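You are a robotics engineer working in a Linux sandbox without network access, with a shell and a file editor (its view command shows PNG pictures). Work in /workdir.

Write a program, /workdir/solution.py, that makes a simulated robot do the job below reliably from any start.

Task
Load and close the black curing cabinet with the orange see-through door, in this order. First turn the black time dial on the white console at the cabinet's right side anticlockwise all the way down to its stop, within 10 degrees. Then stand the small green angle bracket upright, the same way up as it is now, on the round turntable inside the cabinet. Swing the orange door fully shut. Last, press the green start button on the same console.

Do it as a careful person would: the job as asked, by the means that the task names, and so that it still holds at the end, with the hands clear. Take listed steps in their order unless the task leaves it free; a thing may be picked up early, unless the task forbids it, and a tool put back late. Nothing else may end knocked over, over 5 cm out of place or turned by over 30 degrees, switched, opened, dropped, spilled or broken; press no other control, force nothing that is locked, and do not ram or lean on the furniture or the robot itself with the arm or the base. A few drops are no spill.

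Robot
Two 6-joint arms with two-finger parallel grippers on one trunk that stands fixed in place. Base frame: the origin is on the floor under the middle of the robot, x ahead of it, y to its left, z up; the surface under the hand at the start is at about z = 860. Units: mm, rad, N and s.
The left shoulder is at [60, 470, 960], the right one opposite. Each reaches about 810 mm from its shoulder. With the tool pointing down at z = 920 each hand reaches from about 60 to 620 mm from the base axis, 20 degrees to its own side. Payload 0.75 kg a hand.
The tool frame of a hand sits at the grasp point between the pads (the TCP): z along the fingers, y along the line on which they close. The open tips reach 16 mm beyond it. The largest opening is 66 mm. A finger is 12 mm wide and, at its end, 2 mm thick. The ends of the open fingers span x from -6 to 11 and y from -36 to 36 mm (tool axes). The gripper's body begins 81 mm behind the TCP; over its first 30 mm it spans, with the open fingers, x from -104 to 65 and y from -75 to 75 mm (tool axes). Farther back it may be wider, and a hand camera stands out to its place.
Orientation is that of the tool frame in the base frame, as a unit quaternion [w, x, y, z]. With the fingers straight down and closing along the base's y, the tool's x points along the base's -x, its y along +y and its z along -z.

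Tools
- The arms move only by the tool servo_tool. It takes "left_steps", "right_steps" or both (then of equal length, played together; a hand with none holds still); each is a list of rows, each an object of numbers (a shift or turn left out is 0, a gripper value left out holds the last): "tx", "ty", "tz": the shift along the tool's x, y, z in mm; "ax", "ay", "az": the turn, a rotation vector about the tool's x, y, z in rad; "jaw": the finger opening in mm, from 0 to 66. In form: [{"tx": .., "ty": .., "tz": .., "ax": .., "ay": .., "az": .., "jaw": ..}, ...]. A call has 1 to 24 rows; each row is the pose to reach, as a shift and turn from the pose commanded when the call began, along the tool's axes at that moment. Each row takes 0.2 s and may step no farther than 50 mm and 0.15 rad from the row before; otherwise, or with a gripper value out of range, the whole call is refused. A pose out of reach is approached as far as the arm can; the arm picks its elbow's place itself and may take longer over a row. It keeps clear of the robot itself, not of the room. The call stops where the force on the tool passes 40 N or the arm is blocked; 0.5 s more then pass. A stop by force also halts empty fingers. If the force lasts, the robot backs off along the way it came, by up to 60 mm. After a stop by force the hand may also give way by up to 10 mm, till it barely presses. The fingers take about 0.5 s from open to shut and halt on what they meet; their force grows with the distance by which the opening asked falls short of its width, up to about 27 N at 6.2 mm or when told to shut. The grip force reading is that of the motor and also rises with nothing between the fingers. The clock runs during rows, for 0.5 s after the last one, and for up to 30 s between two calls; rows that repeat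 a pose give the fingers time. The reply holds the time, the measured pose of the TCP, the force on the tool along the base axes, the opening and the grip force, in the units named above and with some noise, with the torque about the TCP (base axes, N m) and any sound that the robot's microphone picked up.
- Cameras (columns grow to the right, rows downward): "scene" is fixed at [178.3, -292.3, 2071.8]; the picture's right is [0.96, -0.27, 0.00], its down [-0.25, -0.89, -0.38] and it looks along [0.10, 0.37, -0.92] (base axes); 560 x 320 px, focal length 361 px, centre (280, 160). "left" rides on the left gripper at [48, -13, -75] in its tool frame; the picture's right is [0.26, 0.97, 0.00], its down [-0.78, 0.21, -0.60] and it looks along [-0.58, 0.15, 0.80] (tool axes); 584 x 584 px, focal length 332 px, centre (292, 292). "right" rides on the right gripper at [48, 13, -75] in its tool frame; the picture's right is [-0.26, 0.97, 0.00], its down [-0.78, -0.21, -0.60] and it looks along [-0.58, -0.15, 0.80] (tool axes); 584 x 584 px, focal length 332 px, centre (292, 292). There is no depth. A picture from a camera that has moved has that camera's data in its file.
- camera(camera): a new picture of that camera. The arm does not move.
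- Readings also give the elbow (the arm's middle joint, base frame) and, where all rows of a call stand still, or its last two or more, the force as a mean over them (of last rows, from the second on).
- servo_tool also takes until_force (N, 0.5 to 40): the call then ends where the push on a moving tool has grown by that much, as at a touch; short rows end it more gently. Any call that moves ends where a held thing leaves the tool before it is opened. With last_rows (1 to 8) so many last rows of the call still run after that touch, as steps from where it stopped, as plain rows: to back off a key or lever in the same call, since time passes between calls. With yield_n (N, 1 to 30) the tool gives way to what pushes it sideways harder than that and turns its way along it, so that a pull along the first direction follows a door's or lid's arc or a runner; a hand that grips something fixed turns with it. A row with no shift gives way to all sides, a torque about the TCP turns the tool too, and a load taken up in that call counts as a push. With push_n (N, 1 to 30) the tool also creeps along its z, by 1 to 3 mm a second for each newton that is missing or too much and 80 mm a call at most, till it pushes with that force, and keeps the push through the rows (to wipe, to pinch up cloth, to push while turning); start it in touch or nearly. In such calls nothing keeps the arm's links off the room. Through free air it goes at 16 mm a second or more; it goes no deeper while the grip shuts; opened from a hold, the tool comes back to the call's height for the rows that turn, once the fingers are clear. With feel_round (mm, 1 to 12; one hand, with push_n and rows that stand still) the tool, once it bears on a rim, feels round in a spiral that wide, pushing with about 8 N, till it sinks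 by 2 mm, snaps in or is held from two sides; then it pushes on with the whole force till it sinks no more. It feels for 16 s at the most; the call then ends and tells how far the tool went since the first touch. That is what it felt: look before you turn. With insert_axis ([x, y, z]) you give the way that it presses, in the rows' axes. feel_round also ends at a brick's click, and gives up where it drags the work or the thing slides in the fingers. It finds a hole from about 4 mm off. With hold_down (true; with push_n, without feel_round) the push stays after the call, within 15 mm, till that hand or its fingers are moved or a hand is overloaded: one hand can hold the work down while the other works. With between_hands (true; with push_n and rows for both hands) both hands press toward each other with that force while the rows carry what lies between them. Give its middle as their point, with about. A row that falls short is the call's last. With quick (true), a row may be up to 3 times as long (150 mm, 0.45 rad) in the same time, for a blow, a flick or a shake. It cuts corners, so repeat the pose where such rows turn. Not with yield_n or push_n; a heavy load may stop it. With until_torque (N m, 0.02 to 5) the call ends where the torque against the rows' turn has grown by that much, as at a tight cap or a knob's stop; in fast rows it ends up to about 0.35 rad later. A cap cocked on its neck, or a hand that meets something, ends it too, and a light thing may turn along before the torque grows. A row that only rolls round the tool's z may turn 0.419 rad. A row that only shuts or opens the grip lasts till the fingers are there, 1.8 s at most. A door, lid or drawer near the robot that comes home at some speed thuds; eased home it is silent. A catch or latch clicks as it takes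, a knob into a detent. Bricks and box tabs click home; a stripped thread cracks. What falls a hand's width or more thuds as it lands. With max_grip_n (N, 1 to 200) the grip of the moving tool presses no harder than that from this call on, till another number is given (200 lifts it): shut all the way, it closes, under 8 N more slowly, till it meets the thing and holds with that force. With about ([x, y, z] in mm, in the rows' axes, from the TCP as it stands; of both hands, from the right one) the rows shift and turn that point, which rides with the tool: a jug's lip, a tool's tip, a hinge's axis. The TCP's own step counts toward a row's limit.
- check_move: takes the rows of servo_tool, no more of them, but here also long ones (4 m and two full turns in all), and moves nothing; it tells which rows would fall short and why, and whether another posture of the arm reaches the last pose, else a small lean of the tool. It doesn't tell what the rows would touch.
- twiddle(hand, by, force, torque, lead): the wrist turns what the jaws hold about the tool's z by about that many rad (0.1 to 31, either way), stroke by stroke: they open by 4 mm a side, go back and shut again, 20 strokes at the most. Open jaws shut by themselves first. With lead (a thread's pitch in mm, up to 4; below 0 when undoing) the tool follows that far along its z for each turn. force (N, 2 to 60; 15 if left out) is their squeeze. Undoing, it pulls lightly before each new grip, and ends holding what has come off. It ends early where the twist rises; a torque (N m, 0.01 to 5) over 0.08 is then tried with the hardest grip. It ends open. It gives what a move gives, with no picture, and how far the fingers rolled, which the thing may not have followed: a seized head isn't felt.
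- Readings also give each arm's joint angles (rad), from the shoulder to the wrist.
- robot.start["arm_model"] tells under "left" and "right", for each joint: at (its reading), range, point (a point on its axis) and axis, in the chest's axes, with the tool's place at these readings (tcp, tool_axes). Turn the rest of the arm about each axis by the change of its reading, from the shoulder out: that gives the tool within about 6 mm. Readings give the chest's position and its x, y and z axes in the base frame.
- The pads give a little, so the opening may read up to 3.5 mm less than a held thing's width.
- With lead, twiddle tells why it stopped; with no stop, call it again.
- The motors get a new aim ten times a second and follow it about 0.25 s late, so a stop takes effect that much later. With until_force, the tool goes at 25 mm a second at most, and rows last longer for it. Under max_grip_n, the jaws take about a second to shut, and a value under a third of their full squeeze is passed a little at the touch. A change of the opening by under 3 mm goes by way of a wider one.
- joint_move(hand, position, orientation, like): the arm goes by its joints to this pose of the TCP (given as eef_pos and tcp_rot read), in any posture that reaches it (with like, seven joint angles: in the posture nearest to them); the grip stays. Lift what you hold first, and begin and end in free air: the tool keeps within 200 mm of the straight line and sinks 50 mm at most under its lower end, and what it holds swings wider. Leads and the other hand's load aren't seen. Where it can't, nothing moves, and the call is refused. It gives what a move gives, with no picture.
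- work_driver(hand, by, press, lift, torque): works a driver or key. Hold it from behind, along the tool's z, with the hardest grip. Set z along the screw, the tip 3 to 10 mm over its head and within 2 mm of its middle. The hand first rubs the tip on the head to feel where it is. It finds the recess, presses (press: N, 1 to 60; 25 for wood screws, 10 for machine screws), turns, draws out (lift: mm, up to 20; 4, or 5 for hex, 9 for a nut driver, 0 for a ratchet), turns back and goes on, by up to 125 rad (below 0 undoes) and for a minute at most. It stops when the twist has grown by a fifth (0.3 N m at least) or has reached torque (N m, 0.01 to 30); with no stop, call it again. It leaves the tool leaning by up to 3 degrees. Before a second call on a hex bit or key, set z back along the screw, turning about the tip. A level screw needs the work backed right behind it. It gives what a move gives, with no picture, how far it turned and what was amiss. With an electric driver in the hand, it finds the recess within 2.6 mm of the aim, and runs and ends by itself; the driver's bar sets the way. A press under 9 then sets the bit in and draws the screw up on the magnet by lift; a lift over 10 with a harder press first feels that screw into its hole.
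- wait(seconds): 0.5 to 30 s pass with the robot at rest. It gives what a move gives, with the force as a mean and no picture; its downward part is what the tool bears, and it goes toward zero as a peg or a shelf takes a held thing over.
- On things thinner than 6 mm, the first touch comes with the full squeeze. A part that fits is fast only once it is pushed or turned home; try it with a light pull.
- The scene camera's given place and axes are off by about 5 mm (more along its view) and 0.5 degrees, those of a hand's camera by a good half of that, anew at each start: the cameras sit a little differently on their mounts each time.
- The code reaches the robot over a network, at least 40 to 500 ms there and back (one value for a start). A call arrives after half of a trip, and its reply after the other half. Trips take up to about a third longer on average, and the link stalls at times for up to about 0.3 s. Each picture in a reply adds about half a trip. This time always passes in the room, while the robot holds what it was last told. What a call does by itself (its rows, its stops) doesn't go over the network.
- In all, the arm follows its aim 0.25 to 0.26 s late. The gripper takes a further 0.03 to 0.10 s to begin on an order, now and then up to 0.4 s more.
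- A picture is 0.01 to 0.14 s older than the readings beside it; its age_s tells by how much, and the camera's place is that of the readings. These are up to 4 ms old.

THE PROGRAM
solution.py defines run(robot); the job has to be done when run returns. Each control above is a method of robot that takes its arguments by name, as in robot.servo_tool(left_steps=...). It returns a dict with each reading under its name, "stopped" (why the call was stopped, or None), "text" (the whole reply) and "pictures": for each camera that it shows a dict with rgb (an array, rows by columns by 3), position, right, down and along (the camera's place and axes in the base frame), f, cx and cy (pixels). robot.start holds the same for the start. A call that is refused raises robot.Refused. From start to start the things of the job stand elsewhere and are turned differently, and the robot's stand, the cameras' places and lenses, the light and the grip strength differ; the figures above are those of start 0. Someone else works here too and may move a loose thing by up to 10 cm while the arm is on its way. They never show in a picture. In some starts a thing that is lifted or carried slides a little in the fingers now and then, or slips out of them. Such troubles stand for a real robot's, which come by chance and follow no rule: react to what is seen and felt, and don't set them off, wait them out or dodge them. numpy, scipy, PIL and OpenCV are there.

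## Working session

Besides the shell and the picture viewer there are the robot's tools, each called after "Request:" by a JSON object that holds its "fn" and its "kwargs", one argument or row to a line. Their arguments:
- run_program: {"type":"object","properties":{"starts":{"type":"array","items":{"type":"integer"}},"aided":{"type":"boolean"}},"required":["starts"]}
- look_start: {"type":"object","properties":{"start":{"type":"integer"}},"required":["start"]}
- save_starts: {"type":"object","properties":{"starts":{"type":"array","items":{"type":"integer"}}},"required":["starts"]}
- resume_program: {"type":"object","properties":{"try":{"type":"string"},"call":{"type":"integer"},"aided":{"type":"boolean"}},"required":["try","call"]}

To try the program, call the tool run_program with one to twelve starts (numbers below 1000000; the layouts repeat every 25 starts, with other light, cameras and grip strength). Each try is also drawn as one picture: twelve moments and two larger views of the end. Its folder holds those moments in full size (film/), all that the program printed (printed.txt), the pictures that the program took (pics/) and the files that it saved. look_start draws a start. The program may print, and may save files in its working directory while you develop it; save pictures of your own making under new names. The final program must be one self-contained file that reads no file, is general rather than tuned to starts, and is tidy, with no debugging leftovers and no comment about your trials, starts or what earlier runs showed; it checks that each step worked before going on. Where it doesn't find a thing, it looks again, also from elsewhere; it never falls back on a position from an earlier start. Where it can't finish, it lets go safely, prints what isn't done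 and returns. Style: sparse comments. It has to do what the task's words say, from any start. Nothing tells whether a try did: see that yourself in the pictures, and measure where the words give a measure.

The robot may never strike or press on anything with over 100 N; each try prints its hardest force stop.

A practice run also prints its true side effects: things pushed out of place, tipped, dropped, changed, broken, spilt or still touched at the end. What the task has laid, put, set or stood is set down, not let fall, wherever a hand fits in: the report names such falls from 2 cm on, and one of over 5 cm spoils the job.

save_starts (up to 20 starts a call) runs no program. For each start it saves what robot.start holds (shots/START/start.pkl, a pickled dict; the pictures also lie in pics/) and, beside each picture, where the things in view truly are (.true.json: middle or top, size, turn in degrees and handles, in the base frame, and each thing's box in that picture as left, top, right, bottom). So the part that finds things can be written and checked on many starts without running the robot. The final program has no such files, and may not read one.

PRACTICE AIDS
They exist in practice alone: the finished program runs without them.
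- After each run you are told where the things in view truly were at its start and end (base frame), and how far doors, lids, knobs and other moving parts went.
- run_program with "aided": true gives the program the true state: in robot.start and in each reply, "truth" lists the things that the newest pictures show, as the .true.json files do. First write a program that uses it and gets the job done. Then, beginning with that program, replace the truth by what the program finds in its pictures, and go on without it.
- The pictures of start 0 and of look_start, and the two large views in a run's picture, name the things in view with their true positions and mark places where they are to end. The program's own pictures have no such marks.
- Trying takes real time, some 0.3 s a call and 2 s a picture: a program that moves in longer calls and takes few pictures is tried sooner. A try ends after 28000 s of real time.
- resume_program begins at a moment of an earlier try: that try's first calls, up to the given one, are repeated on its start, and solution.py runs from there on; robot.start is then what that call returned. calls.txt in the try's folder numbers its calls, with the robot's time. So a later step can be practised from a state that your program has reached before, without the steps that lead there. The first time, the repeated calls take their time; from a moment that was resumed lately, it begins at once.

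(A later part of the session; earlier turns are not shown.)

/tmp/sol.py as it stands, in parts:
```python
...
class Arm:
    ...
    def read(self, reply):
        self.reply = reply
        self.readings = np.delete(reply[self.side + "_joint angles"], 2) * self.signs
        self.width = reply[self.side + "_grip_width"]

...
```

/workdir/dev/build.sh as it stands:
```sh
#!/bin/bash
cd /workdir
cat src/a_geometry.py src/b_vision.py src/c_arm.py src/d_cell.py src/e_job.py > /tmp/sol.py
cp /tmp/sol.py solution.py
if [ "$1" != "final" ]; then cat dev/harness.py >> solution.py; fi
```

```bash
cd /workdir && cat src/b_vision.py; cat dev/harness.py; cat dev/ed.py
```

```text
def outline(left, right, bottom, top, counts, bright_side, height):
    """Rows of x, y, outward normal, the normal's bright side and the edge's low and high z."""
    rows = []
    for part in np.linspace(0.06, 0.94, counts[0]):
        x = left + part * (right - left)
        rows += [(x, bottom, 0, -1), (x, top, 0, 1)]
    for part in np.linspace(0.06, 0.94, counts[1]):
        y = bottom + part * (top - bottom)
        rows += [(left, y, -1, 0), (right, y, 1, 0)]
    return [row + (bright_side, 0, height) for row in rows]


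def ring(x, radius, count, low, high):
    return [(x + radius * np.cos(a), radius * np.sin(a), np.cos(a), np.sin(a), 1, low, high)
            for a in np.arange(count) * 2 * np.pi / count]


CONSOLE_EDGES = np.array(outline(*FACE, (36, 24), -1, 0) + outline(*DISPLAY, (28, 8), 1, 0.2)
                         + outline(*SWITCH_PLATE, (5, 5), 1, 0.7) + ring(0, 13.65, 24, 0, 7.9)
                         + ring(BUTTON[X], 9, 16, 1.2, 7.1))

MASK_INSET = 0.8
OPEN = 66.0

# A finger at +y, measured from its inner face: its silhouette's edges with their outward sides, and its hull.
FINGER_EDGES = (((9.1, 2.7, 15.4), (15.3, 15.6, -15), (1, 0, 0.2), 12),
                ((9.1, -0.2, 15.4), (-0.3, -0.2, 15.4), (0, 0, 1), 6),
                ((-0.3, -0.2, 15.4), (-11.5, 2.9, -15), (-1, 0, 0.2), 12))
FINGER_HULL = np.array([(x, y, z) for z, xs, ys in ((15.6, (-0.5, 9.3), (-0.3, 3)), (-15, (-11.5, 15.5), (-0.3, 16)),
                                                    (-48, (-24, 23), (-0.3, 32)), (-66, (-26, 21), (-0.3, 32)))
                        for x in xs for y in ys])


def on_finger(points, jaw, side):
    return (np.asarray(points, float) + (0, jaw / 2, 0)) * (1, side, 1)


def console_edges(eye):
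    flat, normal = CONSOLE_EDGES[:, :2], CONSOLE_EDGES[:, 2:4]
    faces_away = ((flat - eye[:2]) * normal).sum(1) > 0
    zero = np.zeros(len(flat))
    return (np.c_[flat, np.where(faces_away, CONSOLE_EDGES[:, 6], CONSOLE_EDGES[:, 5])],
            np.c_[-normal[:, 1], normal[:, 0], zero], np.c_[normal * CONSOLE_EDGES[:, 4:5], zero])


def finger_edges():
    rows = []
    for side, (first, last, outward, count) in product((1, -1), FINGER_EDGES):
        first, last = on_finger(first, OPEN, side), on_finger(last, OPEN, side)
        rows += [(first + part * (last - first), (last - first) / norm(last - first), outward)
                 for part in np.linspace(0.12, 0.88, count)]
    return tuple(np.array(column, float) for column in zip(*rows))


def camera_pose(picture):
    axes = np.c_[picture["right"], picture["down"], picture["along"]]
    return pose_of(Rotation.from_matrix(axes).as_rotvec(), picture["position"])


def tint(rgb, name):
    """How strongly each pixel has a colour; 1 is just enough."""
    red, green, blue = np.moveaxis(np.log(cv2.GaussianBlur(rgb.astype(np.float32), (0, 0), 0.8) + 2), -1, 0)
    if name == "green":
        return (green - np.maximum(red, blue)) / 0.19
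    if name == "yellow":
        return (green - blue) / 0.47 * (red > green - 0.05) * (red < green + 0.4)
    if name == "orange":
        return np.minimum((red - green) / 0.19, (red - blue) / 0.29)
    return np.minimum((blue - red) / 0.17, (green - red) / 0.14) * (abs(blue - green - 0.14) < 0.19) * (blue > 4.9)


def same_text(one, other):
    both = ~np.isnan(one + other)
    return np.corrcoef(one[both], other[both])[0, 1] > 0.72


class View:
    """A picture with its camera's pose; blind marks what the fingers hide."""

    def __init__(self, picture, pose):
        self.rgb = np.ascontiguousarray(picture["rgb"])
        self.pose = pose
        self.focal = picture["f"]
        self.centre = np.array([picture["cx"], picture["cy"]]) - 0.5
        self.blind = np.zeros(self.rgb.shape[:2], np.uint8)

    def project(self, points, pose=None):
        seen = apply(inv(self.pose if pose is None else pose), points)
        return seen[..., :2] / np.maximum(seen[..., 2:], 5) * self.focal + self.centre

    def at_height(self, pixel, height):
        ray = self.pose[:3, :3] @ np.r_[(pixel - self.centre) / self.focal, 1]
        return self.pose[:3, 3] + ray * (height - self.pose[Z, 3]) / min(ray[Z], -1e-3)

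    def scale_at(self, point):
        return self.focal / max(apply(inv(self.pose), point)[Z], 5)

    def cover(self, pixels):
        mask = np.zeros_like(self.blind)
        cv2.fillConvexPoly(mask, cv2.convexHull(np.round(np.clip(pixels, -2e4, 2e4)).astype(np.int32)), 1)
        return mask

    def hide_fingers(self, mount, jaw):
        hidden = sum(self.cover(self.project(on_finger(FINGER_HULL, jaw, side), mount)) for side in (1, -1))
        self.blind = cv2.dilate(hidden, np.ones((9, 9), np.uint8))

    def sample(self, image, pixels, outside=np.nan):
        return map_coordinates(image, [pixels[..., 1], pixels[..., 0]], order=1, cval=outside)

    def shows(self, pixels):
        return self.sample(self.blind.astype(np.float32), pixels, 1.0) < 0.01

    def blobs(self, mask, gap=3):
        mask = cv2.morphologyEx(mask.astype(np.uint8), cv2.MORPH_CLOSE, np.ones((gap, gap), np.uint8))
        count, labels, stats, middles = cv2.connectedComponentsWithStats(mask)
        return [(stats[i, cv2.CC_STAT_AREA], middles[i], labels == i) for i in range(1, count)
                if stats[i, cv2.CC_STAT_AREA] >= 12]

    def find_steps(self, grey, pixels, normals, reach):
        """The strongest dark-to-bright step along each normal: its offset and its height."""
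        wide = 3 if reach < 5 else 5
        along = np.arange(-2 * reach - wide, 2 * reach + wide + 1) / 2
        profile = self.sample(grey, pixels[:, None] + normals[:, None] * along[:, None])
        total = np.cumsum(np.nan_to_num(profile), 1)
        step = (total[:, 2 * wide:] - 2 * total[:, wide:-wide] + total[:, :-2 * wide]) / wide
        along = along[wide:-wide] + 0.25
        best = np.clip((step * (1 - 0.3 * (along / reach) ** 2)).argmax(1), 1, len(along) - 2)
        before, peak, after = (step[np.arange(len(best)), best + k] for k in (-1, 0, 1))
        fine = np.clip((before - after) / (2 * np.minimum(before - 2 * peak + after, -1e-6)), -1, 1)
        return along[best] + fine / 2, np.where(np.isnan(profile).any(1), 0, peak)

    def fit_edges(self, grey, edges, pose, spread):
        """Refines a camera pose on a model's edges. Gives it with its information, hits and visible edges."""
        first, prior = pose, np.diag(1 / np.square(spread))
        for reach in (22, 12, 6, 3, 2):
            points, tangents, bright = edges(pose[:3, 3])
            pixels = self.project(points, pose)
            normals = (self.project(points + tangents, pose) - pixels)[:, ::-1] * (-1, 1)
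            normals /= norm(normals, axis=1, keepdims=True) + 1e-9
            normals *= np.sign(((self.project(points + bright, pose) - pixels) * normals).sum(1, keepdims=True))
            offset, height = self.find_steps(grey, pixels, normals, reach)
            found = pixels + normals * offset[:, None]
            usable = (height > 25) & self.shows(found)
            for count in range(7):
                miss = ((self.project(points, pose) - found) * normals).sum(1)
                seen = apply(inv(pose), points)
                depth = np.maximum(seen[:, 2:], 5)
                slope = np.c_[normals, -(normals * seen[:, :2]).sum(1) / depth[:, 0]] * self.focal / depth
                slope = slope @ pose[:3, :3].T
                jacobian = np.c_[np.cross(slope, points - pose[:3, 3]), -slope]
                scale = max(reach / 3 * 0.75 ** count, 0.4)
                weight = usable / (1 + (miss / scale) ** 2) ** 2 / scale ** 2
                information = jacobian.T @ (jacobian * weight[:, None]) + prior
                pull = jacobian.T @ (weight * miss) + prior @ difference(pose, first)
                pose = nudge(pose, -np.linalg.solve(information, pull))
        return pose, information, (usable & (abs(miss) < 1)).sum(), self.shows(pixels).sum()

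    def fit_mount(self, brightest, mount):
        """The camera's pose on the tool as the dark outline of the open fingers shows it."""
        grey, edges = cv2.GaussianBlur(np.minimum(brightest, 170).astype(np.float32), (0, 0), 0.6), finger_edges()
        fits = [self.fit_edges(grey, lambda eye: edges, nudge(mount, np.array([0, 0, 0, x, y, 0])),
                               [1e-4] * 3 + [4] * 3) for x, y in ((0, 0), (3, 3), (3, -3), (-3, 3), (-3, -3))]
        pose, _, hits, visible = max(fits, key=lambda fit: fit[2])
        return pose if hits > visible / 2 else mount

    def fit_console(self):
        """The camera's pose before the console's face and its covariance, or None."""
        grey = cv2.GaussianBlur(self.rgb.min(2).astype(np.float32), (0, 0), 0.6)
        expected = inv(PANEL) @ self.pose
        best = None
        for x, y in sorted(product(range(-48, 49, 16), range(-32, 33, 16)), key=norm):
            fit = self.fit_edges(grey, console_edges, shift(x, y, 0) @ expected, [0.06] * 3 + [30] * 3)
            if best is None or fit[2] > best[2]:
                best = fit
            if best[2] > max(0.75 * best[3], 100):
                break
        pose, information, hits, visible = best
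        if hits < max(0.6 * visible, 90) or norm(difference(pose, expected)[:3]) > 0.25:
            return None
        return pose, inv(information)

    def display_places(self):
        """Where a lit display may be, likeliest first."""
        height = apply(PANEL, (0, 59, 0))[Z]
        found = []
        for area, middle, _ in self.blobs(tint(self.rgb, "cyan") > 1, gap=max(3, self.rgb.shape[0] // 50)):
            place = self.at_height(middle, height)
            size = area / self.scale_at(place) ** 2
            if 150 < size < 6000:
                found.append((size, place))
        return [place for _, place in sorted(found, key=lambda item: -item[0])]

    def dial_angle(self):
        """The white pointer's angle, clockwise from up, or None."""
        angles = np.arange(-180, 180) * DEG
        along = np.linspace(4.5, 11.5, 6)
        poses = PANEL @ spin(Z, -angles)

        def shade(x, y):
            pixels = self.project(apply(poses, np.c_[np.full(6, x), y, np.full(6, RIB_TOP)]))
            return np.where(self.shows(pixels), self.sample(grey, pixels), np.nan).mean(1)

        grey = self.rgb.min(2).astype(np.float32)
        dark = np.max([shade(-2.9, along), shade(2.9, along), shade(0, 3 - along)], axis=0)
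        contrast = np.nan_to_num(shade(0, along) - dark)
        if contrast.max() < 35:
            return None
        strong = np.maximum(contrast - 0.6 * contrast.max(), 0)
        return np.angle((strong * np.exp(1j * angles)).sum())

    def display(self):
        """The display as seen from straight ahead, one pixel a millimetre, and NaN where it is hidden."""
        x, y = np.meshgrid(np.arange(DISPLAY[0] + 2, DISPLAY[1] - 2), np.arange(DISPLAY[3] - 2, DISPLAY[2] + 2, -1))
        pixels = self.project(apply(PANEL, np.dstack([x, y, np.zeros_like(x)])))
        return np.where(self.shows(pixels), self.sample(self.rgb[..., 1].astype(np.float32), pixels), np.nan)

    def door_angle(self):
        """The angle at which the door covers the orange pixels best, or None."""
        vote = np.where(self.blind, 0, np.where(tint(self.rgb, "orange") > 1, 1, -1))
        leaf = list(product((0, 6), np.linspace(0, -DOOR_WIDTH, 12), np.linspace(DOOR_BOTTOM, DOOR_TOP, 12)))
        angles = np.arange(-3, 110, 0.5) * DEG
        scores = []
        for points in apply(door_pose(angles), leaf):
            points = points[apply(inv(self.pose), points)[:, Z] > 25]
            scores.append(vote[self.cover(self.project(points)) > 0].sum() if len(points) else 0)
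        return angles[np.argmax(scores)] if max(scores) > 2000 else None

    def bracket_places(self, colour):
        """Places of bracket-sized patches on the bench or in the cabinet, biggest first."""
        found = []
        for area, middle, _ in self.blobs(tint(self.rgb, colour) > 1):
            place = self.at_height(middle, 16)
            if in_cabinet(place):
                place = self.at_height(middle, PLATE[Z] + 16)
            size = area / self.scale_at(place) ** 2
            on_bench = BENCH_EDGE - 30 < place[X] < -25 or (place[X] < 60 and -230 < place[Y] < -125)
            if 150 < size < 6000 and (on_bench and abs(place[Y]) < 700 or in_cabinet(place) and place[X] < 200):
                found.append((size, place))
        return [place for _, place in sorted(found, key=lambda item: -item[0])]

    def bracket_outline(self, colour, place, within):
        """Points on the unhidden convex outline of the patch nearest to a place, or None."""
        strength, scale, pixel = tint(self.rgb, colour) * (self.blind == 0), self.scale_at(place), self.project(place)
        near = [(norm(middle - pixel), patch) for area, middle, patch in self.blobs(strength > 1)
                if area > 450 * scale ** 2 and norm(middle - pixel) < within * scale]
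        if not near:
            return None
        _, patch = min(near, key=lambda item: item[0])
        pieces = self.blobs(patch & (strength > 0.48 * np.median(strength[patch])))
        patch = np.any([piece for area, _, piece in pieces if area > 15 * scale ** 2], axis=0).astype(np.uint8)
        corners = cv2.convexHull(cv2.findNonZero(patch))[:, 0].astype(float)
        corners = np.vstack([corners, corners[:1]])
        run = np.r_[0, np.cumsum(norm(np.diff(corners, axis=0), axis=1))]
        stops = np.linspace(0, run[-1], 80, endpoint=False)
        points = np.c_[np.interp(stops, run, corners[:, 0]), np.interp(stops, run, corners[:, 1])]
        hidden = cv2.dilate(self.blind, np.ones((5, 5), np.uint8), borderValue=1).astype(np.float32)
        gap = cv2.distanceTransform(1 - patch, cv2.DIST_L2, 3)
        points = points[(self.sample(hidden, points, 1.0) < 0.01) & (self.sample(gap, points) < 3 * scale)]
        if len(points) > 24 and in_cabinet(place):
            # The bright metal mirrors the bracket's foot, so only its upper part counts.
            up = self.project(place + (0, 0, 1)) - pixel
            heights = points @ up / (up @ up)
            points = points[heights > heights.max() - 36]
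        return points if len(points) > (12 if in_cabinet(place) else 28) else None

    def fit_bracket(self, points, pose, spread):
        """Fits a bracket's silhouette, free by spread along its own axes. Gives the pose and the miss in mm."""
        scale = self.scale_at(pose[:3, 3])
        middle = shift(0, 0, 16)

        def moved(change):
            return pose @ middle @ pose_of(change[:3], change[3:]) @ inv(middle)

        def misses(values):
            corners = self.project(apply(moved(values[:6] * spread), BRACKET))
            hull = corners[cv2.convexHull(corners.astype(np.float32), returnPoints=False)[:, 0]]
            normals = (np.roll(hull, -1, 0) - hull)[:, ::-1] * (1, -1)
            normals /= norm(normals, axis=1, keepdims=True) + 1e-9
            outside = ((points @ normals.T - (hull * normals).sum(1)).max(1) + MASK_INSET * (1 + values[6])) / scale
            return np.r_[0.6 * outside / (1 + outside ** 2) ** 0.25, values]

        fit = least_squares(misses, np.zeros(7), max_nfev=25, ftol=1e-3, diff_step=1e-3)
        return moved(fit.x[:6] * spread), np.sqrt(2 * fit.cost / len(points)) / 0.6

    def find_bracket(self, colour, place, within):
        """The best fitting pose of a bracket that rests near a place and its miss, or None."""
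        points = self.bracket_outline(colour, place, within)
        if points is None:
            return None
        floor = place[Z] - 16
        x, y, _ = self.at_height((points.min(0) + points.max(0)) / 2, place[Z] + 6 * in_cabinet(place))
        spread = np.array([0.005, 0.005, 0.6, 25, 25, 1])
        fits = [self.fit_bracket(points, shift(x, y, floor) @ spin(Z, heading), spread)
                for heading in np.arange(12) * 30 * DEG]
        return min(fits, key=lambda fit: fit[1])


# ---- development logging ----
import time, pickle, traceback
np.set_printoptions(suppress=True, linewidth=200, precision=1)
_LOG = open("log.txt", "w"); _VIEWS = []; _J = []; _MOV = []; _N = [0]
def log(*a):
    print(*a, file=_LOG, flush=True)
def _p(pose):
    return f"{pose[:3,3].round(1)} h{heading_of(pose)/DEG:.1f} tilt{np.arccos(np.clip(pose[2,2],-1,1))/DEG:.1f}"
def _wrap(cls, name, show):
    f = getattr(cls, name)
    def g(self, *a, **k):
        t = time.process_time()
        try:
            r = f(self, *a, **k)
        except Exception as e:
            log(f"  !{name}: {type(e).__name__} {e}"); raise
        try:
            m = show(self, r, *a, **k)
            if m is not None: log(f"{name} [{time.process_time()-t:.1f}s] {m}")
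        except Exception:
            log(traceback.format_exc())
        return r
    setattr(cls, name, g)
def _fol(s, r, path, speed=28, touching=False, **k):
    _MOV.append((s.side, s.readings.copy(), None if s.aim is None else s.aim.copy(), paced(path, speed)[-3:] , touching, speed, s.held is not None))
    e = difference(s.tool, s.tool_at(path[-1])); t = s.reply["text"]
    snd = ""
    return f"#{_N[0]} {s.side[0]} t{s.reply['clock']} tcp{s.tool[:3,3].round(0)} e{e[3:]} {norm(e[:3])/DEG:.1f}d F{np.round(s.reply[s.side+'_ft_force']).astype(int)} w{s.width} q{(s.joints*100).round().astype(int)} {'T' if touching else ''} {snd or ''}"
def _view(s, r):
    _VIEWS.append((_N[0], s.side, r.pose.copy(), s.mount.copy(), s.width, s.tool, None if s.held is None else s.held.copy()))
    return f"#{_N[0]} {s.side} share0 dm{(s.mount-s.stated_mount)[:3,3]}"
_wrap(Arm, "follow", _fol)
_wrap(Arm, "view", _view)
_wrap(Arm, "resync", lambda s, r: s.side)
_wrap(Arm, "grip", lambda s, r, j, **k: f"#{_N[0]} {s.side[0]} {j} -> {s.width} F{s.reply[s.side+'_gripper_force']}")
_wrap(Arm, "learn", lambda s, r, v: f"{r} cab{_p(s.shoulder@inv(s.origin))} off{s.offsets/DEG} res{difference(s.tool@s.mount, v.pose)[3:]}")
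_wrap(Cell, "measure_door", lambda s, r: f"{s.door/DEG:.1f}")
_wrap(Job, "read_console", lambda s, r, arm: f"{r[0]/DEG:.1f} hidden{np.isnan(r[1]).mean():.2f}")
def same_text(a, b, f=same_text):
    m = ~np.isnan(a + b); log("corr", round(np.corrcoef(a[m], b[m])[0, 1], 2)); return f(a, b)
_wrap(View, "find_bracket", lambda s, r, *a: r and f"{a[0]} {_p(r[0])} miss{r[1]:.2f}" or "none")
_M = [None]
def _fb(s, r, *a): _M[0] = r[1]
_wrap(View, "fit_bracket", _fb)
_wrap(Arm, "withdraw", lambda s, r, o: f"#{_N[0]} tcp{s.tool[:3,3].round(0)}")
_wrap(Job, "check_hold", lambda s, r, arm, c: f"{_M[0]} {_p(arm.tool@inv(arm.held))}")
_wrap(Job, "plan_delivery", lambda s, r, *a: f"{r.arm.side} room{r.room:.1f} grasp{[i for i,g in enumerate(GRASPS+DRAGS) if g is r.grasp]} goal{_p(r.goal)}")
_wrap(Job, "plan_righting", lambda s, r, *a: log("  !righting", r.arm.side, round(r.room,1), r.grasp is ROLLING))
for _n in ("find_console", "turn_dial", "load_bracket", "shut_door", "put_back", "press_start"):
    _wrap(Job, _n, lambda s, r: f"DONE #{_N[0]}")
_wrap(Job, "__init__", lambda s, r, robot: _J.append(s))
class _Robot:
    def __init__(s, r): s.r = r; s.start = r.start; s.Refused = r.Refused
    def __getattr__(s, n):
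        f = getattr(s.r, n)
        def g(**k):
            _N[0] += 1; r = f(**k)
            notes = [l for l in r["text"].split("\n") if l.strip() and (l.split(":")[0] not in r or l.startswith("heard")) and n != "camera"]
            if notes: log(f"  note #{_N[0]} {n}", notes)
            return r
        return g
_run = run
def run(robot):
    try:
        _run(_Robot(robot))
    finally:
        pickle.dump(_VIEWS, open("views.pkl", "wb")); pickle.dump(_MOV, open("mov.pkl", "wb"))
def sub(p,pairs):
    p='/workdir/'+p; s=open(p).read()
    for a,b in pairs:
        if isinstance(a,tuple):
            i=s.index(a[0]); j=s.index(a[1],i) if a[1] else len(s); s=s[:i]+b+s[j:]
        else:
            assert a in s,a
            s=s.replace(a,b)
    open(p,'w').write(s)
```

```bash
cd /workdir && tail -40 solution.py; ls runs | tail -8; cat runs/020*/printed.txt | head -80
```

```text
import numpy as np, re
def run(robot):
    def go(rows, **k):
        r = robot.servo_tool(right_steps=rows, **k)
        h = re.search(r"heard: (.*)", r["text"])
        return r, (h.group(1).count("click") if h else 0), ("" if not r["stopped"] else "X" if "limit" in r["stopped"] else "f") + (re.search(r"row (\d+)", r["stopped"]).group(1) if r["stopped"] else "")
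    s = robot.start
    pos, rot, q = list(s["right_eef_pos"]), list(s["right_tcp_rot"]), list(s["right_joint angles"])
    rng = np.random.default_rng(0)
    n = np.array([0.743, 0, -0.669])
    def back():
        r2, c2, st2 = go([{"tz": -3}, {"tz": -8}, {"tz": -14}])
        robot.joint_move(hand="right", position=pos, orientation=rot, like=q)
        return f"/{c2}{st2}"
    back()
    for force in (4, 7, 10):
        out = []
        for k in range(7):
            dx, dy = rng.uniform(-2, 2, 2)
            r, c, st = go([{"tx": dx, "ty": dy, "tz": i + 1.0} for i in range(16)], until_force=force)
            out.append(f"{c}{st}:{(np.array(r['right_eef_pos']) - pos) @ n:.1f}F{-np.array(r['right_ft_force']) @ n:.0f}" + back())
        print(force, " ".join(out))
    for k in range(4):
        out = []; more = 3
        for i in range(16):
            r, c, st = go([{"tz": 1.0}])
            out.append(f"{(np.array(r['right_eef_pos']) - pos) @ n:.1f}F{-np.array(r['right_ft_force']) @ n:.0f}" + "c" * c + st)
            if c or more < 3: more -= 1
            if more < (0 if k < 2 else 3): break
        print("steps", " ".join(out), back())
017_start136
017_start137
017_start142
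018_start160
018_start169
018_start177
019_start160
020_start160
4 0f6:3.8F-3/0 1f7:5.8F2/2 1f8:5.6F2/3 1f8:5.7F2/3 1f8:5.7F1/4 0f5:3.0F-0/0 0f5:3.4F-1/0
7 1f8:5.4F1/2 1f9:5.5F-1/4 1f8:5.8F1/1 1f9:5.6F3/3 1f8:5.7F2/1 1f8:5.6F1/2 2f9:5.4F0/3
10 1f9:5.8F2/3 1f9:5.7F2/4 2f9:5.9F3/1 1f9:5.6F3/4 1f9:5.8F3/3 1f10:5.8F2/4 1f9:5.6F1/2
steps 1.8F9 2.6F10 3.4F11 4.1F11 5.3F12c 5.6F13 5.8F20 6.1F23 /1
steps 3.0F5 3.3F7 3.4F10 3.8F10 4.1F11c 5.6F13 5.7F14 5.9F18 /2
steps 3.1F6 3.2F6 3.3F6 3.8F11 4.7F10c /4
steps 2.3F9 2.5F10 3.3F10 3.8F11 5.3F11c /4
```

```bash
cd /workdir && for d in runs/015*; do echo $d; grep -B6 -A1 "^withdraw" $d/log.txt | cut -c1-220 | tail -7; done 2>&1 | head -120
```

```text
runs/015_start111
follow [0.0s] #87 r t137.0 tcp[-26. -68.  87.] e[-0.3 -0.6  0.2] 0.4d F[3 3 7] w0.0 q[  42   12  205 -106   35  133]  
follow [0.0s] #88 r t138.2 tcp[-17. -68.  79.] e[ 0.8 -0.5 -0.7] 0.0d F[-13  -4   2] w0.0 q[  41   16  203 -109   34  135]  
  note #89 servo_tool ['heard: click']
  !follow: Trouble the right arm stopped in row 9 (right hand): the force on the tool changed by as much as was asked; the commanded pose now lies on the row's line, as far along as the tool got
  note #90 servo_tool ['heard: click']
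withdraw [0.0s] #90 tcp[-37. -67.  96.]
resync [0.0s] right
runs/015_start112
follow [0.0s] #86 r t152.9 tcp[-23. -68.  87.] e[ 0.5  0.1 -1. ] 0.1d F[-16  -3   0] w0.0 q[ 23  25 178 -31  48  46]  
follow [0.0s] #87 r t154.3 tcp[-16. -66.  80.] e[-0.   1.3 -0.6] 0.2d F[-17  -3   0] w0.0 q[ 23  29 176 -31  47  46]  
  note #88 servo_tool ['heard: click']
  !follow: Trouble the right arm stopped in row 9 (right hand): the force on the tool changed by as much as was asked; the commanded pose now lies on the row's line, as far along as the tool got
  note #89 servo_tool ['heard: click']
withdraw [0.0s] #89 tcp[-36. -66.  92.]
resync [0.0s] right
runs/015_start113
follow [0.0s] #84 r t131.0 tcp[-24. -67.  88.] e[1.6 0.2 0.7] 0.5d F[-10  -6   3] w0.1 q[  63    5  215 -117   49  159]  
follow [0.0s] #85 r t132.1 tcp[-17. -69.  81.] e[ 1.1 -1.6  1.3] 0.2d F[-10  -5   2] w0.1 q[  62    8  213 -120   48  159]  
  note #86 servo_tool ['heard: click']
  !follow: Trouble the right arm stopped in row 10 (right hand): the force on the tool changed by as much as was asked; the commanded pose now lies on the row's line, as far along as the tool got
  note #87 servo_tool ['heard: click']
withdraw [0.0s] #87 tcp[-37. -70.  95.]
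resync [0.0s] right
runs/015_start114
follow [0.0s] #100 r t176.5 tcp[-25. -68.  88.] e[-0.7 -0.8 -0.3] 0.1d F[-15  -3   0] w0.0 q[ 26  23 180 -33  49  50]  
follow [0.0s] #101 r t177.9 tcp[-16. -67.  80.] e[-0.1  0.8 -0.7] 0.2d F[-15  -3   2] w0.0 q[ 25  27 177 -34  47  50]  
  note #102 servo_tool ['heard: click, click']
  !follow: Trouble the right arm stopped in row 9 (right hand): the force on the tool changed by as much as was asked; the commanded pose now lies on the row's line, as far along as the tool got
  note #103 servo_tool ['heard: click']
withdraw [0.0s] #103 tcp[-35. -66.  91.]
resync [0.0s] right
runs/015_start115
follow [0.0s] #106 r t163.6 tcp[-23. -68.  89.] e[ 0.6 -0.7  1. ] 0.3d F[-15  -2   0] w0.1 q[ 22  22 181 -30  48  44]  
follow [0.0s] #107 r t165.1 tcp[-14. -66.  83.] e[1.3 1.3 1.7] 0.4d F[-16  -4  -1] w0.1 q[ 22  26 178 -31  46  45]  
  note #108 servo_tool ['heard: click']
  !follow: Trouble the right arm stopped in row 10 (right hand): the force on the tool changed by as much as was asked; the commanded pose now lies on the row's line, as far along as the tool got
  note #109 servo_tool ['heard: click']
withdraw [0.0s] #109 tcp[-34. -69.  95.]
resync [0.0s] right
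runs/015_start116
follow [0.0s] #100 r t169.3 tcp[-24. -69.  89.] e[ 0.1 -1.4  0.4] 0.6d F[-14  -1   0] w0.0 q[ 23  23 181 -31  48  45]  
follow [0.0s] #101 r t170.7 tcp[-15. -68.  81.] e[ 0.3 -0.1 -0.1] 0.5d F[-12  -2   1] w0.0 q[ 22  26 178 -32  46  46]  
  note #102 servo_tool ['heard: click']
  !follow: Trouble the right arm stopped in row 9 (right hand): the force on the tool changed by as much as was asked; the commanded pose now lies on the row's line, as far along as the tool got
  note #103 servo_tool ['heard: click']
withdraw [0.0s] #103 tcp[-35. -70.  93.]
resync [0.0s] right
runs/015_start117
follow [0.0s] #81 r t149.7 tcp[-25. -68.  88.] e[ 1.1 -0.2  0.7] 0.3d F[-12  -4   0] w0.0 q[  41   12  206 -109   34  135]  
follow [0.0s] #82 r t151.2 tcp[-17. -68.  81.] e[ 0.6 -0.1  0.6] 0.4d F[-13  -4   3] w0.0 q[  40   15  204 -113   33  139]  
  note #83 servo_tool ['heard: click']
  !follow: Trouble the right arm stopped in row 10 (right hand): the force on the tool changed by as much as was asked; the commanded pose now lies on the row's line, as far along as the tool got
  note #84 servo_tool ['heard: click, click']
withdraw [0.0s] #84 tcp[-35. -67.  94.]
resync [0.0s] right
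runs/015_start118
follow [0.0s] #106 r t170.4 tcp[-25. -67.  88.] e[0.6 0.4 0.4] 0.1d F[-9 -4  1] w0.0 q[  66    6  214 -116   52  158]  
follow [0.0s] #107 r t171.7 tcp[-17. -66.  79.] e[ 1.   1.3 -0.8] 0.2d F[-10  -6   3] w0.0 q[  65    9  212 -119   50  160]  
  note #108 servo_tool ['heard: click']
  !follow: Trouble the right arm stopped in row 9 (right hand): the force on the tool changed by as much as was asked; the commanded pose now lies on the row's line, as far along as the tool got
  note #109 servo_tool ['heard: click, click']
withdraw [0.0s] #109 tcp[-38. -67.  93.]
resync [0.0s] right
runs/015_start119
follow [0.0s] #84 r t129.2 tcp[-27. -67.  87.] e[0.9 0.3 1.1] 0.4d F[-9 -4  3] w0.1 q[  40   -8  244 -209   39  234]  
follow [0.0s] #85 r t130.4 tcp[-18. -66.  79.] e[1.3 1.2 0.7] 0.1d F[-10  -4   3] w0.1 q[  39   -4  242 -214   39  239]  
  note #86 servo_tool ['heard: click']
  !follow: Trouble the right arm stopped in row 8 (right hand): the force on the tool changed by as much as was asked; the commanded pose now lies on the row's line, as far along as the tool got
  note #87 servo_tool ['heard: click']
withdraw [0.0s] #87 tcp[-41. -70.  92.]
resync [0.0s] right
runs/015_start120
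follow [0.0s] #87 r t152.8 tcp[-26. -68.  88.] e[ 0.2 -0.6  1. ] 0.1d F[ 1  1 -6] w0.0 q[  46   10  209 -112   37  140]  
follow [0.0s] #88 r t154.2 tcp[-16. -67.  81.] e[1.3 0.4 1.4] 0.2d F[-13  -5   3] w0.0 q[  45   14  206 -115   36  144]  
  note #89 servo_tool ['heard: click']
  !follow: Trouble the right arm stopped in row 10 (right hand): the force on the tool changed by as much as was asked; the commanded pose now lies on the row's line, as far along as the tool got
  note #90 servo_tool ['heard: click']
withdraw [0.0s] #90 tcp[-38. -67.  91.]
resync [0.0s] right
runs/015_start122
follow [0.0s] #107 r t153.1 tcp[-25. -66.  87.] e[ 0.7  1.7 -0. ] 0.5d F[-6 -6  1] w0.0 q[  64    7  213 -116   49  157]  
follow [0.0s] #108 r t154.3 tcp[-18. -67.  80.] e[-0.3  0.4  0.5] 0.3d F[-11  -6   3] w0.0 q[  62   10  212 -119   49  160]  
  note #109 servo_tool ['heard: click']
  !follow: Trouble the right arm stopped in row 11 (right hand): the force on the tool changed by as much as was asked; the commanded pose now lies on the row's line, as far along as the tool got
  note #110 servo_tool ['heard: click']
withdraw [0.0s] #110 tcp[-36. -67.  94.]
resync [0.0s] right
runs/015_start123
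follow [0.0s] #101 r t163.0 tcp[-27. -68.  87.] e[-0.7 -0.7 -0.3] 0.2d F[14  9 -4] w0.2 q[  44   12  206 -107   36  135]  
follow [0.0s] #102 r t164.4 tcp[-16. -66.  80.] e[1.3 1.2 0.5] 0.6d F[-13  -6   1] w0.2 q[  43   16  204 -113   34  140]  
  note #103 servo_tool ['heard: click']
  !follow: Trouble the right arm stopped in row 9 (right hand): the force on the tool changed by as much as was asked; the commanded pose now lies on the row's line, as far along as the tool got
  note #104 servo_tool ['heard: click, click']
withdraw [0.0s] #104 tcp[-35. -67.  92.]
resync [0.0s] right
```

```bash
cd /workdir && bash dev/build.sh && python -c "import ast;ast.parse(open('solution.py').read())" && awk 'length>120{print FILENAME": "FNR": "length}' src/*.py; python -m pyflakes /tmp/sol.py 2>&1 | head
```

```text
src/e_job.py: 210: 121
src/e_job.py: 429: 129
python3.13: No module named pyflakes
```

Request:
{"fn": "run_program", "kwargs": {
  "starts": [200,202,204,221]
}}

```text
start 200: the program ran to its end; ended at 273 s after 184 calls; force stops 0; side effects: none; picture: runs/021_start200/film.png
truly, at the start (base frame, mm): curing cabinet time dial middle [534.0, 40.0, 925.0], turned to 100.0 degrees (shut 0.0, open 100.0); resin bracket middle [455.0, -194.0, 878.0], turned -143.0 degrees; curing cabinet turntable plate top [630.0, 260.0, 882.0], turned -90.0 degrees; curing cabinet door middle [386.0, 396.0, 991.0], turned to 100.0 degrees (shut 0.0, open 105.0); silicone mould middle [400.0, -530.0, 879.0], turned -90.0 degrees; vacuum chamber pump switch middle [513.0, -525.0, 925.0], turned to -0.0 degrees (shut 0.0, open 44.0); resin bracket middle [395.0, 353.0, 878.0], turned -95.0 degrees; silicone mould middle [400.0, -640.0, 879.0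], turned -85.0 degrees; vacuum chamber vent dial middle [555.0, -433.0, 931.0], turned to 90.0 degrees (shut 0.0, open 90.0); vacuum chamber lid middle [621.0, -320.0, 977.0], turned to -0.0 degrees (shut 0.0, open 92.0); curing cabinet turntable middle [630.0, 260.0, 878.0], turned to 0.0 degrees (shut 0.0, open 360.0)
truly, at the end (base frame, mm): curing cabinet time dial middle [534.0, 40.0, 925.0], turned to -0.0 degrees (shut 0.0, open 100.0); curing cabinet door middle [509.0, 256.0, 991.0], turned to -0.0 degrees (shut 0.0, open 105.0); curing cabinet start button middle [538.0, -27.0, 921.0], slid to -0.0 (shut 0.0, open 3.0); resin bracket middle [395.0, 533.0, 878.0], turned -88.0 degrees; silicone mould middle [400.0, -530.0, 879.0], turned -90.0 degrees; resin bracket middle [398.0, 355.0, 878.0], turned -92.0 degrees; vacuum chamber pump switch middle [513.0, -525.0, 925.0], turned to -0.0 degrees (shut 0.0, open 44.0); silicone mould middle [400.0, -640.0, 879.0], turned -85.0 degrees; vacuum chamber vent dial middle [555.0, -433.0, 931.0], turned to 90.0 degrees (shut 0.0, open 90.0); filament dryer heat dial middle [541.0, 600.0, 921.0], turned to -0.0 degrees (shut 0.0, open 100.0)
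truly, parts that move: curing cabinet time dial turns from 0 (shut) to 100 (open) degrees: 100 at the start, -0 to 100 on the way, -0 at the end; curing cabinet door turns from 0 (shut) to 105 (open) degrees: 100 at the start, -0 to 100 on the way, -0 at the end; vacuum chamber pump switch turns from 0 (shut) to 44 (open) degrees: -0 at the start, -0 to -0 on the way, -0 at the end; vacuum chamber vent dial turns from 0 (shut) to 90 (open) degrees: 90 at the start, 90 to 90 on the way, 90 at the end; vacuum chamber lid turns from 0 (shut) to 92 (open) degrees: -0 at the start, -0 to -0 on the way, -0 at the end; curing cabinet turntable turns from 0 (shut) to 360 (open) degrees: 0 at the start, -1.2 to 144.3 on the way, 144.3 at the end; curing cabinet start button slides from 0 (shut) to 3 (open) mm: -0 at the start, -0 to 2.3 on the way, -0 at the end; curing cabinet power switch turns from 0 (shut) to 44 (open) degrees: 44 at the start, 44 to 44 on the way, 44 at the end

start 202: the program ran to its end; ended at 195 s after 111 calls; force stops 0; side effects: none; picture: runs/021_start202/film.png
truly, at the start (base frame, mm): curing cabinet time dial middle [484.0, -310.0, 925.0], turned to 100.0 degrees (shut 0.0, open 100.0); resin bracket middle [288.0, -285.0, 878.0], turned 157.0 degrees; curing cabinet turntable plate top [580.0, -90.0, 882.0], turned -90.0 degrees; curing cabinet door middle [336.0, 46.0, 991.0], turned to 100.0 degrees (shut 0.0, open 105.0); curing cabinet start button middle [488.0, -377.0, 921.0], slid to -0.0 (shut 0.0, open 3.0); filament dryer lid middle [577.0, 465.0, 951.0], turned to -0.0 degrees (shut 0.0, open 92.0); filament spool middle [355.0, 570.0, 885.0], turned -90.0 degrees; filament dryer power switch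 middle [484.0, 317.0, 920.0], turned to -0.0 degrees (shut 0.0, open 44.0); resin bracket middle [446.0, 300.0, 878.0], turned -88.0 degrees; filament dryer heat dial middle [491.0, 250.0, 921.0], turned to -0.0 degrees (shut 0.0, open 100.0); filament printer stop button middle [457.0, 717.0, 927.0], slid to -0.0 (shut 0.0, open 3.0); vacuum chamber lid middle [571.0, -670.0, 977.0], turned to -0.0 degrees (shut 0.0, open 92.0); filament dryer start button middle [494.0, 183.0, 917.0], slid to -0.0 (shut 0.0, open 3.0); filament printer start button middle [457.0, 780.0, 927.0], slid to -0.0 (shut 0.0, open 3.0); resin bracket middle [446.0, 120.0, 878.0], turned -95.0 degrees; vacuum chamber vent dial middle [505.0, -783.0, 931.0], turned to 90.0 degrees (shut 0.0, open 90.0)
truly, at the end (base frame, mm): curing cabinet time dial middle [484.0, -310.0, 925.0], turned to -0.0 degrees (shut 0.0, open 100.0); curing cabinet door middle [459.0, -94.0, 991.0], turned to -0.0 degrees (shut 0.0, open 105.0); curing cabinet start button middle [488.0, -377.0, 921.0], slid to -0.0 (shut 0.0, open 3.0); filament spool middle [355.0, 570.0, 885.0], turned -90.0 degrees; filament dryer power switch middle [484.0, 317.0, 920.0], turned to -0.0 degrees (shut 0.0, open 44.0); filament dryer lid middle [577.0, 465.0, 951.0], turned to -0.0 degrees (shut 0.0, open 92.0); resin bracket middle [446.0, 300.0, 878.0], turned -88.0 degrees; filament printer stop button middle [457.0, 717.0, 927.0], slid to -0.0 (shut 0.0, open 3.0); filament dryer heat dial middle [491.0, 250.0, 921.0], turned to -0.0 degrees (shut 0.0, open 100.0)
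truly, parts that move: curing cabinet time dial turns from 0 (shut) to 100 (open) degrees: 100 at the start, -0 to 100 on the way, -0 at the end; curing cabinet door turns from 0 (shut) to 105 (open) degrees: 100 at the start, -0 to 100 on the way, -0 at the end; curing cabinet start button slides from 0 (shut) to 3 (open) mm: -0 at the start, -0 to 3 on the way, -0 at the end; filament dryer lid turns from 0 (shut) to 92 (open) degrees: -0 at the start, -0 to -0 on the way, -0 at the end; filament dryer power switch turns from 0 (shut) to 44 (open) degrees: -0 at the start, -0 to -0 on the way, -0 at the end; filament dryer heat dial turns from 0 (shut) to 100 (open) degrees: -0 at the start, -0 to -0 on the way, -0 at the end; filament printer stop button slides from 0 (shut) to 3 (open) mm: -0 at the start, -0 to -0 on the way, -0 at the end; vacuum chamber lid turns from 0 (shut) to 92 (open) degrees: -0 at the start, -0 to -0 on the way, -0 at the end

start 204: the program ran to its end; ended at 214 s after 144 calls; force stops 0; side effects: none; picture: runs/021_start204/film.png
truly, at the start (base frame, mm): curing cabinet time dial middle [534.0, -310.0, 925.0], turned to 100.0 degrees (shut 0.0, open 100.0); resin bracket middle [366.0, -395.0, 878.0], turned 58.0 degrees; curing cabinet door middle [386.0, 46.0, 991.0], turned to 100.0 degrees (shut 0.0, open 105.0); curing cabinet start button middle [538.0, -377.0, 921.0], slid to -0.0 (shut 0.0, open 3.0); filament spool middle [405.0, 570.0, 885.0], turned -90.0 degrees; filament dryer power switch middle [534.0, 317.0, 920.0], turned to -0.0 degrees (shut 0.0, open 44.0); filament dryer lid middle [627.0, 465.0, 951.0], turned to -0.0 degrees (shut 0.0, open 92.0); curing cabinet power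 switch middle [536.0, -243.0, 931.0], turned to 44.0 degrees (shut 0.0, open 44.0); filament dryer heat dial middle [541.0, 250.0, 921.0], turned to -0.0 degrees (shut 0.0, open 100.0); filament printer stop button middle [507.0, 717.0, 927.0], slid to -0.0 (shut 0.0, open 3.0); filament dryer start button middle [544.0, 183.0, 917.0], slid to -0.0 (shut 0.0, open 3.0); filament printer start button middle [507.0, 780.0, 927.0], slid to -0.0 (shut 0.0, open 3.0); resin bracket middle [395.0, 164.0, 878.0], turned -88.0 degrees; resin bracket middle [395.0, -16.0, 878.0], turned -95.0 degrees
truly, at the end (base frame, mm): curing cabinet time dial middle [534.0, -310.0, 925.0], turned to -0.0 degrees (shut 0.0, open 100.0); curing cabinet door middle [509.0, -94.0, 991.0], turned to -0.0 degrees (shut 0.0, open 105.0); curing cabinet start button middle [538.0, -377.0, 921.0], slid to -0.0 (shut 0.0, open 3.0); filament spool middle [405.0, 570.0, 885.0], turned -90.0 degrees; filament dryer power switch middle [534.0, 317.0, 920.0], turned to -0.0 degrees (shut 0.0, open 44.0)
truly, parts that move: curing cabinet time dial turns from 0 (shut) to 100 (open) degrees: 100 at the start, -0 to 100 on the way, -0 at the end; curing cabinet door turns from 0 (shut) to 105 (open) degrees: 100 at the start, -0 to 100 on the way, -0 at the end; curing cabinet start button slides from 0 (shut) to 3 (open) mm: -0 at the start, -0 to -0 on the way, -0 at the end; filament dryer power switch turns from 0 (shut) to 44 (open) degrees: -0 at the start, -0 to -0 on the way, -0 at the end; filament dryer lid turns from 0 (shut) to 92 (open) degrees: -0 at the start, -0 to -0 on the way, -0 at the end; curing cabinet power switch turns from 0 (shut) to 44 (open) degrees: 44 at the start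, 44 to 44 on the way, 44 at the end; filament dryer heat dial turns from 0 (shut) to 100 (open) degrees: -0 at the start, -0 to -0 on the way, -0 at the end; filament printer stop button slides from 0 (shut) to 3 (open) mm: -0 at the start, -0 to -0 on the way, -0 at the end

start 221: the program ran to its end; ended at 333 s after 197 calls; force stops 1, the hardest at 40 N; side effects: none; picture: runs/021_start221/film.png
truly, at the start (base frame, mm): curing cabinet time dial middle [634.0, -60.0, 925.0], turned to 100.0 degrees (shut 0.0, open 100.0); resin bracket middle [547.0, -330.0, 878.0], turned 142.0 degrees; curing cabinet turntable plate top [730.0, 160.0, 882.0], turned -90.0 degrees; curing cabinet door middle [486.0, 296.0, 991.0], turned to 100.0 degrees (shut 0.0, open 105.0); curing cabinet start button middle [638.0, -127.0, 921.0], slid to -0.0 (shut 0.0, open 3.0); resin bracket middle [495.0, 244.0, 878.0], turned -95.0 degrees; resin bracket middle [495.0, 424.0, 878.0], turned -88.0 degrees; curing cabinet power switch middle [636.0, 7.0, 931.0], turned to 44.0 degrees (shut 0.0, open 44.0)
truly, at the end (base frame, mm): curing cabinet time dial middle [634.0, -60.0, 925.0], turned to 1.9 degrees (shut 0.0, open 100.0); curing cabinet door middle [609.0, 156.0, 991.0], turned to -0.0 degrees (shut 0.0, open 105.0); curing cabinet start button middle [638.0, -127.0, 921.0], slid to -0.0 (shut 0.0, open 3.0); resin bracket middle [495.0, 424.0, 878.0], turned -88.0 degrees; silicone mould middle [500.0, -630.0, 879.0], turned -90.0 degrees
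truly, parts that move: curing cabinet time dial turns from 0 (shut) to 100 (open) degrees: 100 at the start, -0 to 100 on the way, 1.9 at the end; curing cabinet door turns from 0 (shut) to 105 (open) degrees: 100 at the start, -0 to 100 on the way, -0 at the end; curing cabinet start button slides from 0 (shut) to 3 (open) mm: -0 at the start, -0 to 2.7 on the way, -0 at the end; curing cabinet power switch turns from 0 (shut) to 44 (open) degrees: 44 at the start, 44 to 44 on the way, 44 at the end; vacuum chamber lid turns from 0 (shut) to 92 (open) degrees: -0 at the start, -0 to -0 on the way, -0 at the end; curing cabinet turntable turns from 0 (shut) to 360 (open) degrees: 0 at the start, 0 to 153.4 on the way, 153.4 at the end; print bench motor mount drawer slides from 0 (shut) to 328 (open) mm: 0 at the start, 0 to 0 on the way, 0 at the end; vacuum chamber vent dial turns from 0 (shut) to 90 (open) degrees: 90 at the start, 90 to 90 on the way, 90 at the end
Trying again: the left arm cannot reach there.
```

```bash
cd /workdir && tail -22 runs/021_start204/log.txt | cut -c1-260; echo ----; tail -12 runs/021_start204/calls.txt | cut -c1-200; echo; ls runs/021_start204/pics | tail -6; echo ---- 221; grep -n -B7 -A6 '^  !' runs/021_start221/log.txt | cut -c1-230 | head -90
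```

```text
follow [0.0s] #129 r t190.7 tcp[-146.  287.   24.] e[-1.1 -1.1 -1.8] 0.7d F[2 9 8] w49.4 q[118  67 133 -80 107 168]  
resync [0.0s] right
follow [0.0s] #132 r t194.2 tcp[-146.  285.   26.] e[0.5 0.1 2.2] 0.5d F[-2 -3 -9] w66.2 q[118  67 132 -79 108 168]  
follow [0.0s] #133 r t196.0 tcp[-191.  291.   80.] e[-0.4  0.4  0.2] 0.1d F[ 1 -3 -9] w66.2 q[127  56 132 -75 122 166]  
grip [0.0s] #134 r 66.0 -> 66.2 F0.0
view [0.0s] #135 right share0 dm[ 2.8 -1.6  1.7]
find_bracket [0.1s] yellow [-152.3  287.4   -0.3] h-7.4 tilt0.0 miss0.22
put_back [0.9s] DONE #135
follow [0.0s] #136 r t201.6 tcp[-40. -69.  98.] e[-2.4 -1.3 -3. ] 0.6d F[-12  -2  -1] w0.0 q[ 31   0 208 -42  47  63]  
follow [0.0s] #137 r t202.5 tcp[-24. -69.  87.] e[-0.  -1.1 -1.3] 0.7d F[-13  -4   0] w0.0 q[ 30   7 204 -46  45  66]  
follow [0.0s] #138 r t203.9 tcp[-15. -68.  81.] e[ 0.4 -0.4  0.4] 0.2d F[-12  -2   1] w0.0 q[ 29  10 202 -46  42  66]  
  note #139 servo_tool ['heard: click']
  !follow: Trouble the right arm stopped in row 9 (right hand): the force on the tool changed by as much as was asked; the commanded pose now lies on the row's line, as far along as the tool got
withdraw [0.0s] #140 tcp[-36. -69.  95.]
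resync [0.0s] right
follow [0.0s] #142 r t210.2 tcp[-78.  -2. 173.] e[-0.9 -0.   0.7] 0.1d F[14  7  2] w66.3 q[ 56 -17 206 -61  62  88]  
view [0.0s] #143 right share0 dm[ 2.8 -1.6  1.7]
learn [0.1s] True cab[ 528.5 -302.7  857.8] h0.0 tilt0.0 off[-0.   0.2 -0.1  2.1  3.9 -2.1] res[-0.5  0.3 -0.6]
read_console [0.2s] -49.3 hidden0.02
corr 0.46
press_start [0.3s] DONE #143
follow [0.0s] #144 r t213.7 tcp[-278. -168.  358.] e[ 0.9 -1.  -0.6] 0.6d F[  1   2 -10] w66.3 q[  0 -50 150  -1 199   1]  
----
133 196.0 s servo_tool
134 196.8 s servo_tool
135 196.9 s camera
136 201.6 s servo_tool
137 202.5 s servo_tool
138 203.9 s servo_tool
139 206.4 s servo_tool
140 207.8 s servo_tool
141 208.7 s joint_move
142 210.2 s servo_tool
143 210.3 s camera
144 213.7 s servo_tool

152_right.json
152_right.png
161_right.json
161_right.png
170_right.json
170_right.png
---- 221
237-follow [0.0s] #186 r t315.7 tcp[-40. -66. 100.] e[ 0.2  1.9 -0.2] 0.3d F[-15 -14   0] w0.0 q[ 73  64 117 -77  79 114]  
238-follow [0.0s] #187 r t316.9 tcp[-24. -71.  88.] e[ 1.9 -3.2  0.2] 0.3d F[-16 -13   0] w0.0 q[ 71  69 112 -76  78 110]  
239-follow [0.0s] #188 r t317.8 tcp[-26. -65.  88.] e[-0.5  2.3  0.9] 0.3d F[-16 -15  -1] w0.0 q[ 71  70 112 -76  78 111]  
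240-follow [0.0s] #189 r t318.7 tcp[-24. -70.  85.] e[ 1.9 -2.6 -2.6] 0.3d F[4 4 4] w0.0 q[ 71  70 113 -77  78 113]  
241-follow [0.0s] #190 r t319.5 tcp[-26. -69.  91.] e[-0.2 -1.3  4.2] 0.7d F[19 15 -3] w0.0 q[ 71  68 113 -77  78 113]  
242-follow [0.0s] #191 r t320.8 tcp[-19. -70.  80.] e[-0.8 -2.8  0. ] 0.5d F[-18 -16  -1] w0.0 q[ 70  72 110 -76  78 110]  
243-  note #192 servo_tool ['heard: click, click, click, click']
244:  !follow: Trouble the right arm stopped in row 9 (right hand): the force on the tool passed its limit at 40 N (the readings are from after the stop); the commanded pose is now the measured one
245-  note #193 servo_tool ['heard: click, click, click, click']
246-withdraw [0.0s] #193 tcp[-38. -69.  84.]
247-resync [0.0s] right
248-follow [0.0s] #195 r t327.6 tcp[-73.  -8. 165.] e[ 1.  -1.7 -0.4] 0.3d F[-17 -20  -6] w66.0 q[ 83  68  87 -58 105  90]  
249-view [0.0s] #196 right share0 dm[ 0.   0.7 -5.5]
250-learn [0.1s] True cab[634.7 -56.9 857.6] h-0.0 tilt0.0 off[ 0.1 -0.3  0.4  0.7  1.1 -3.2] res[-0.3  0.1 -0.6]
```

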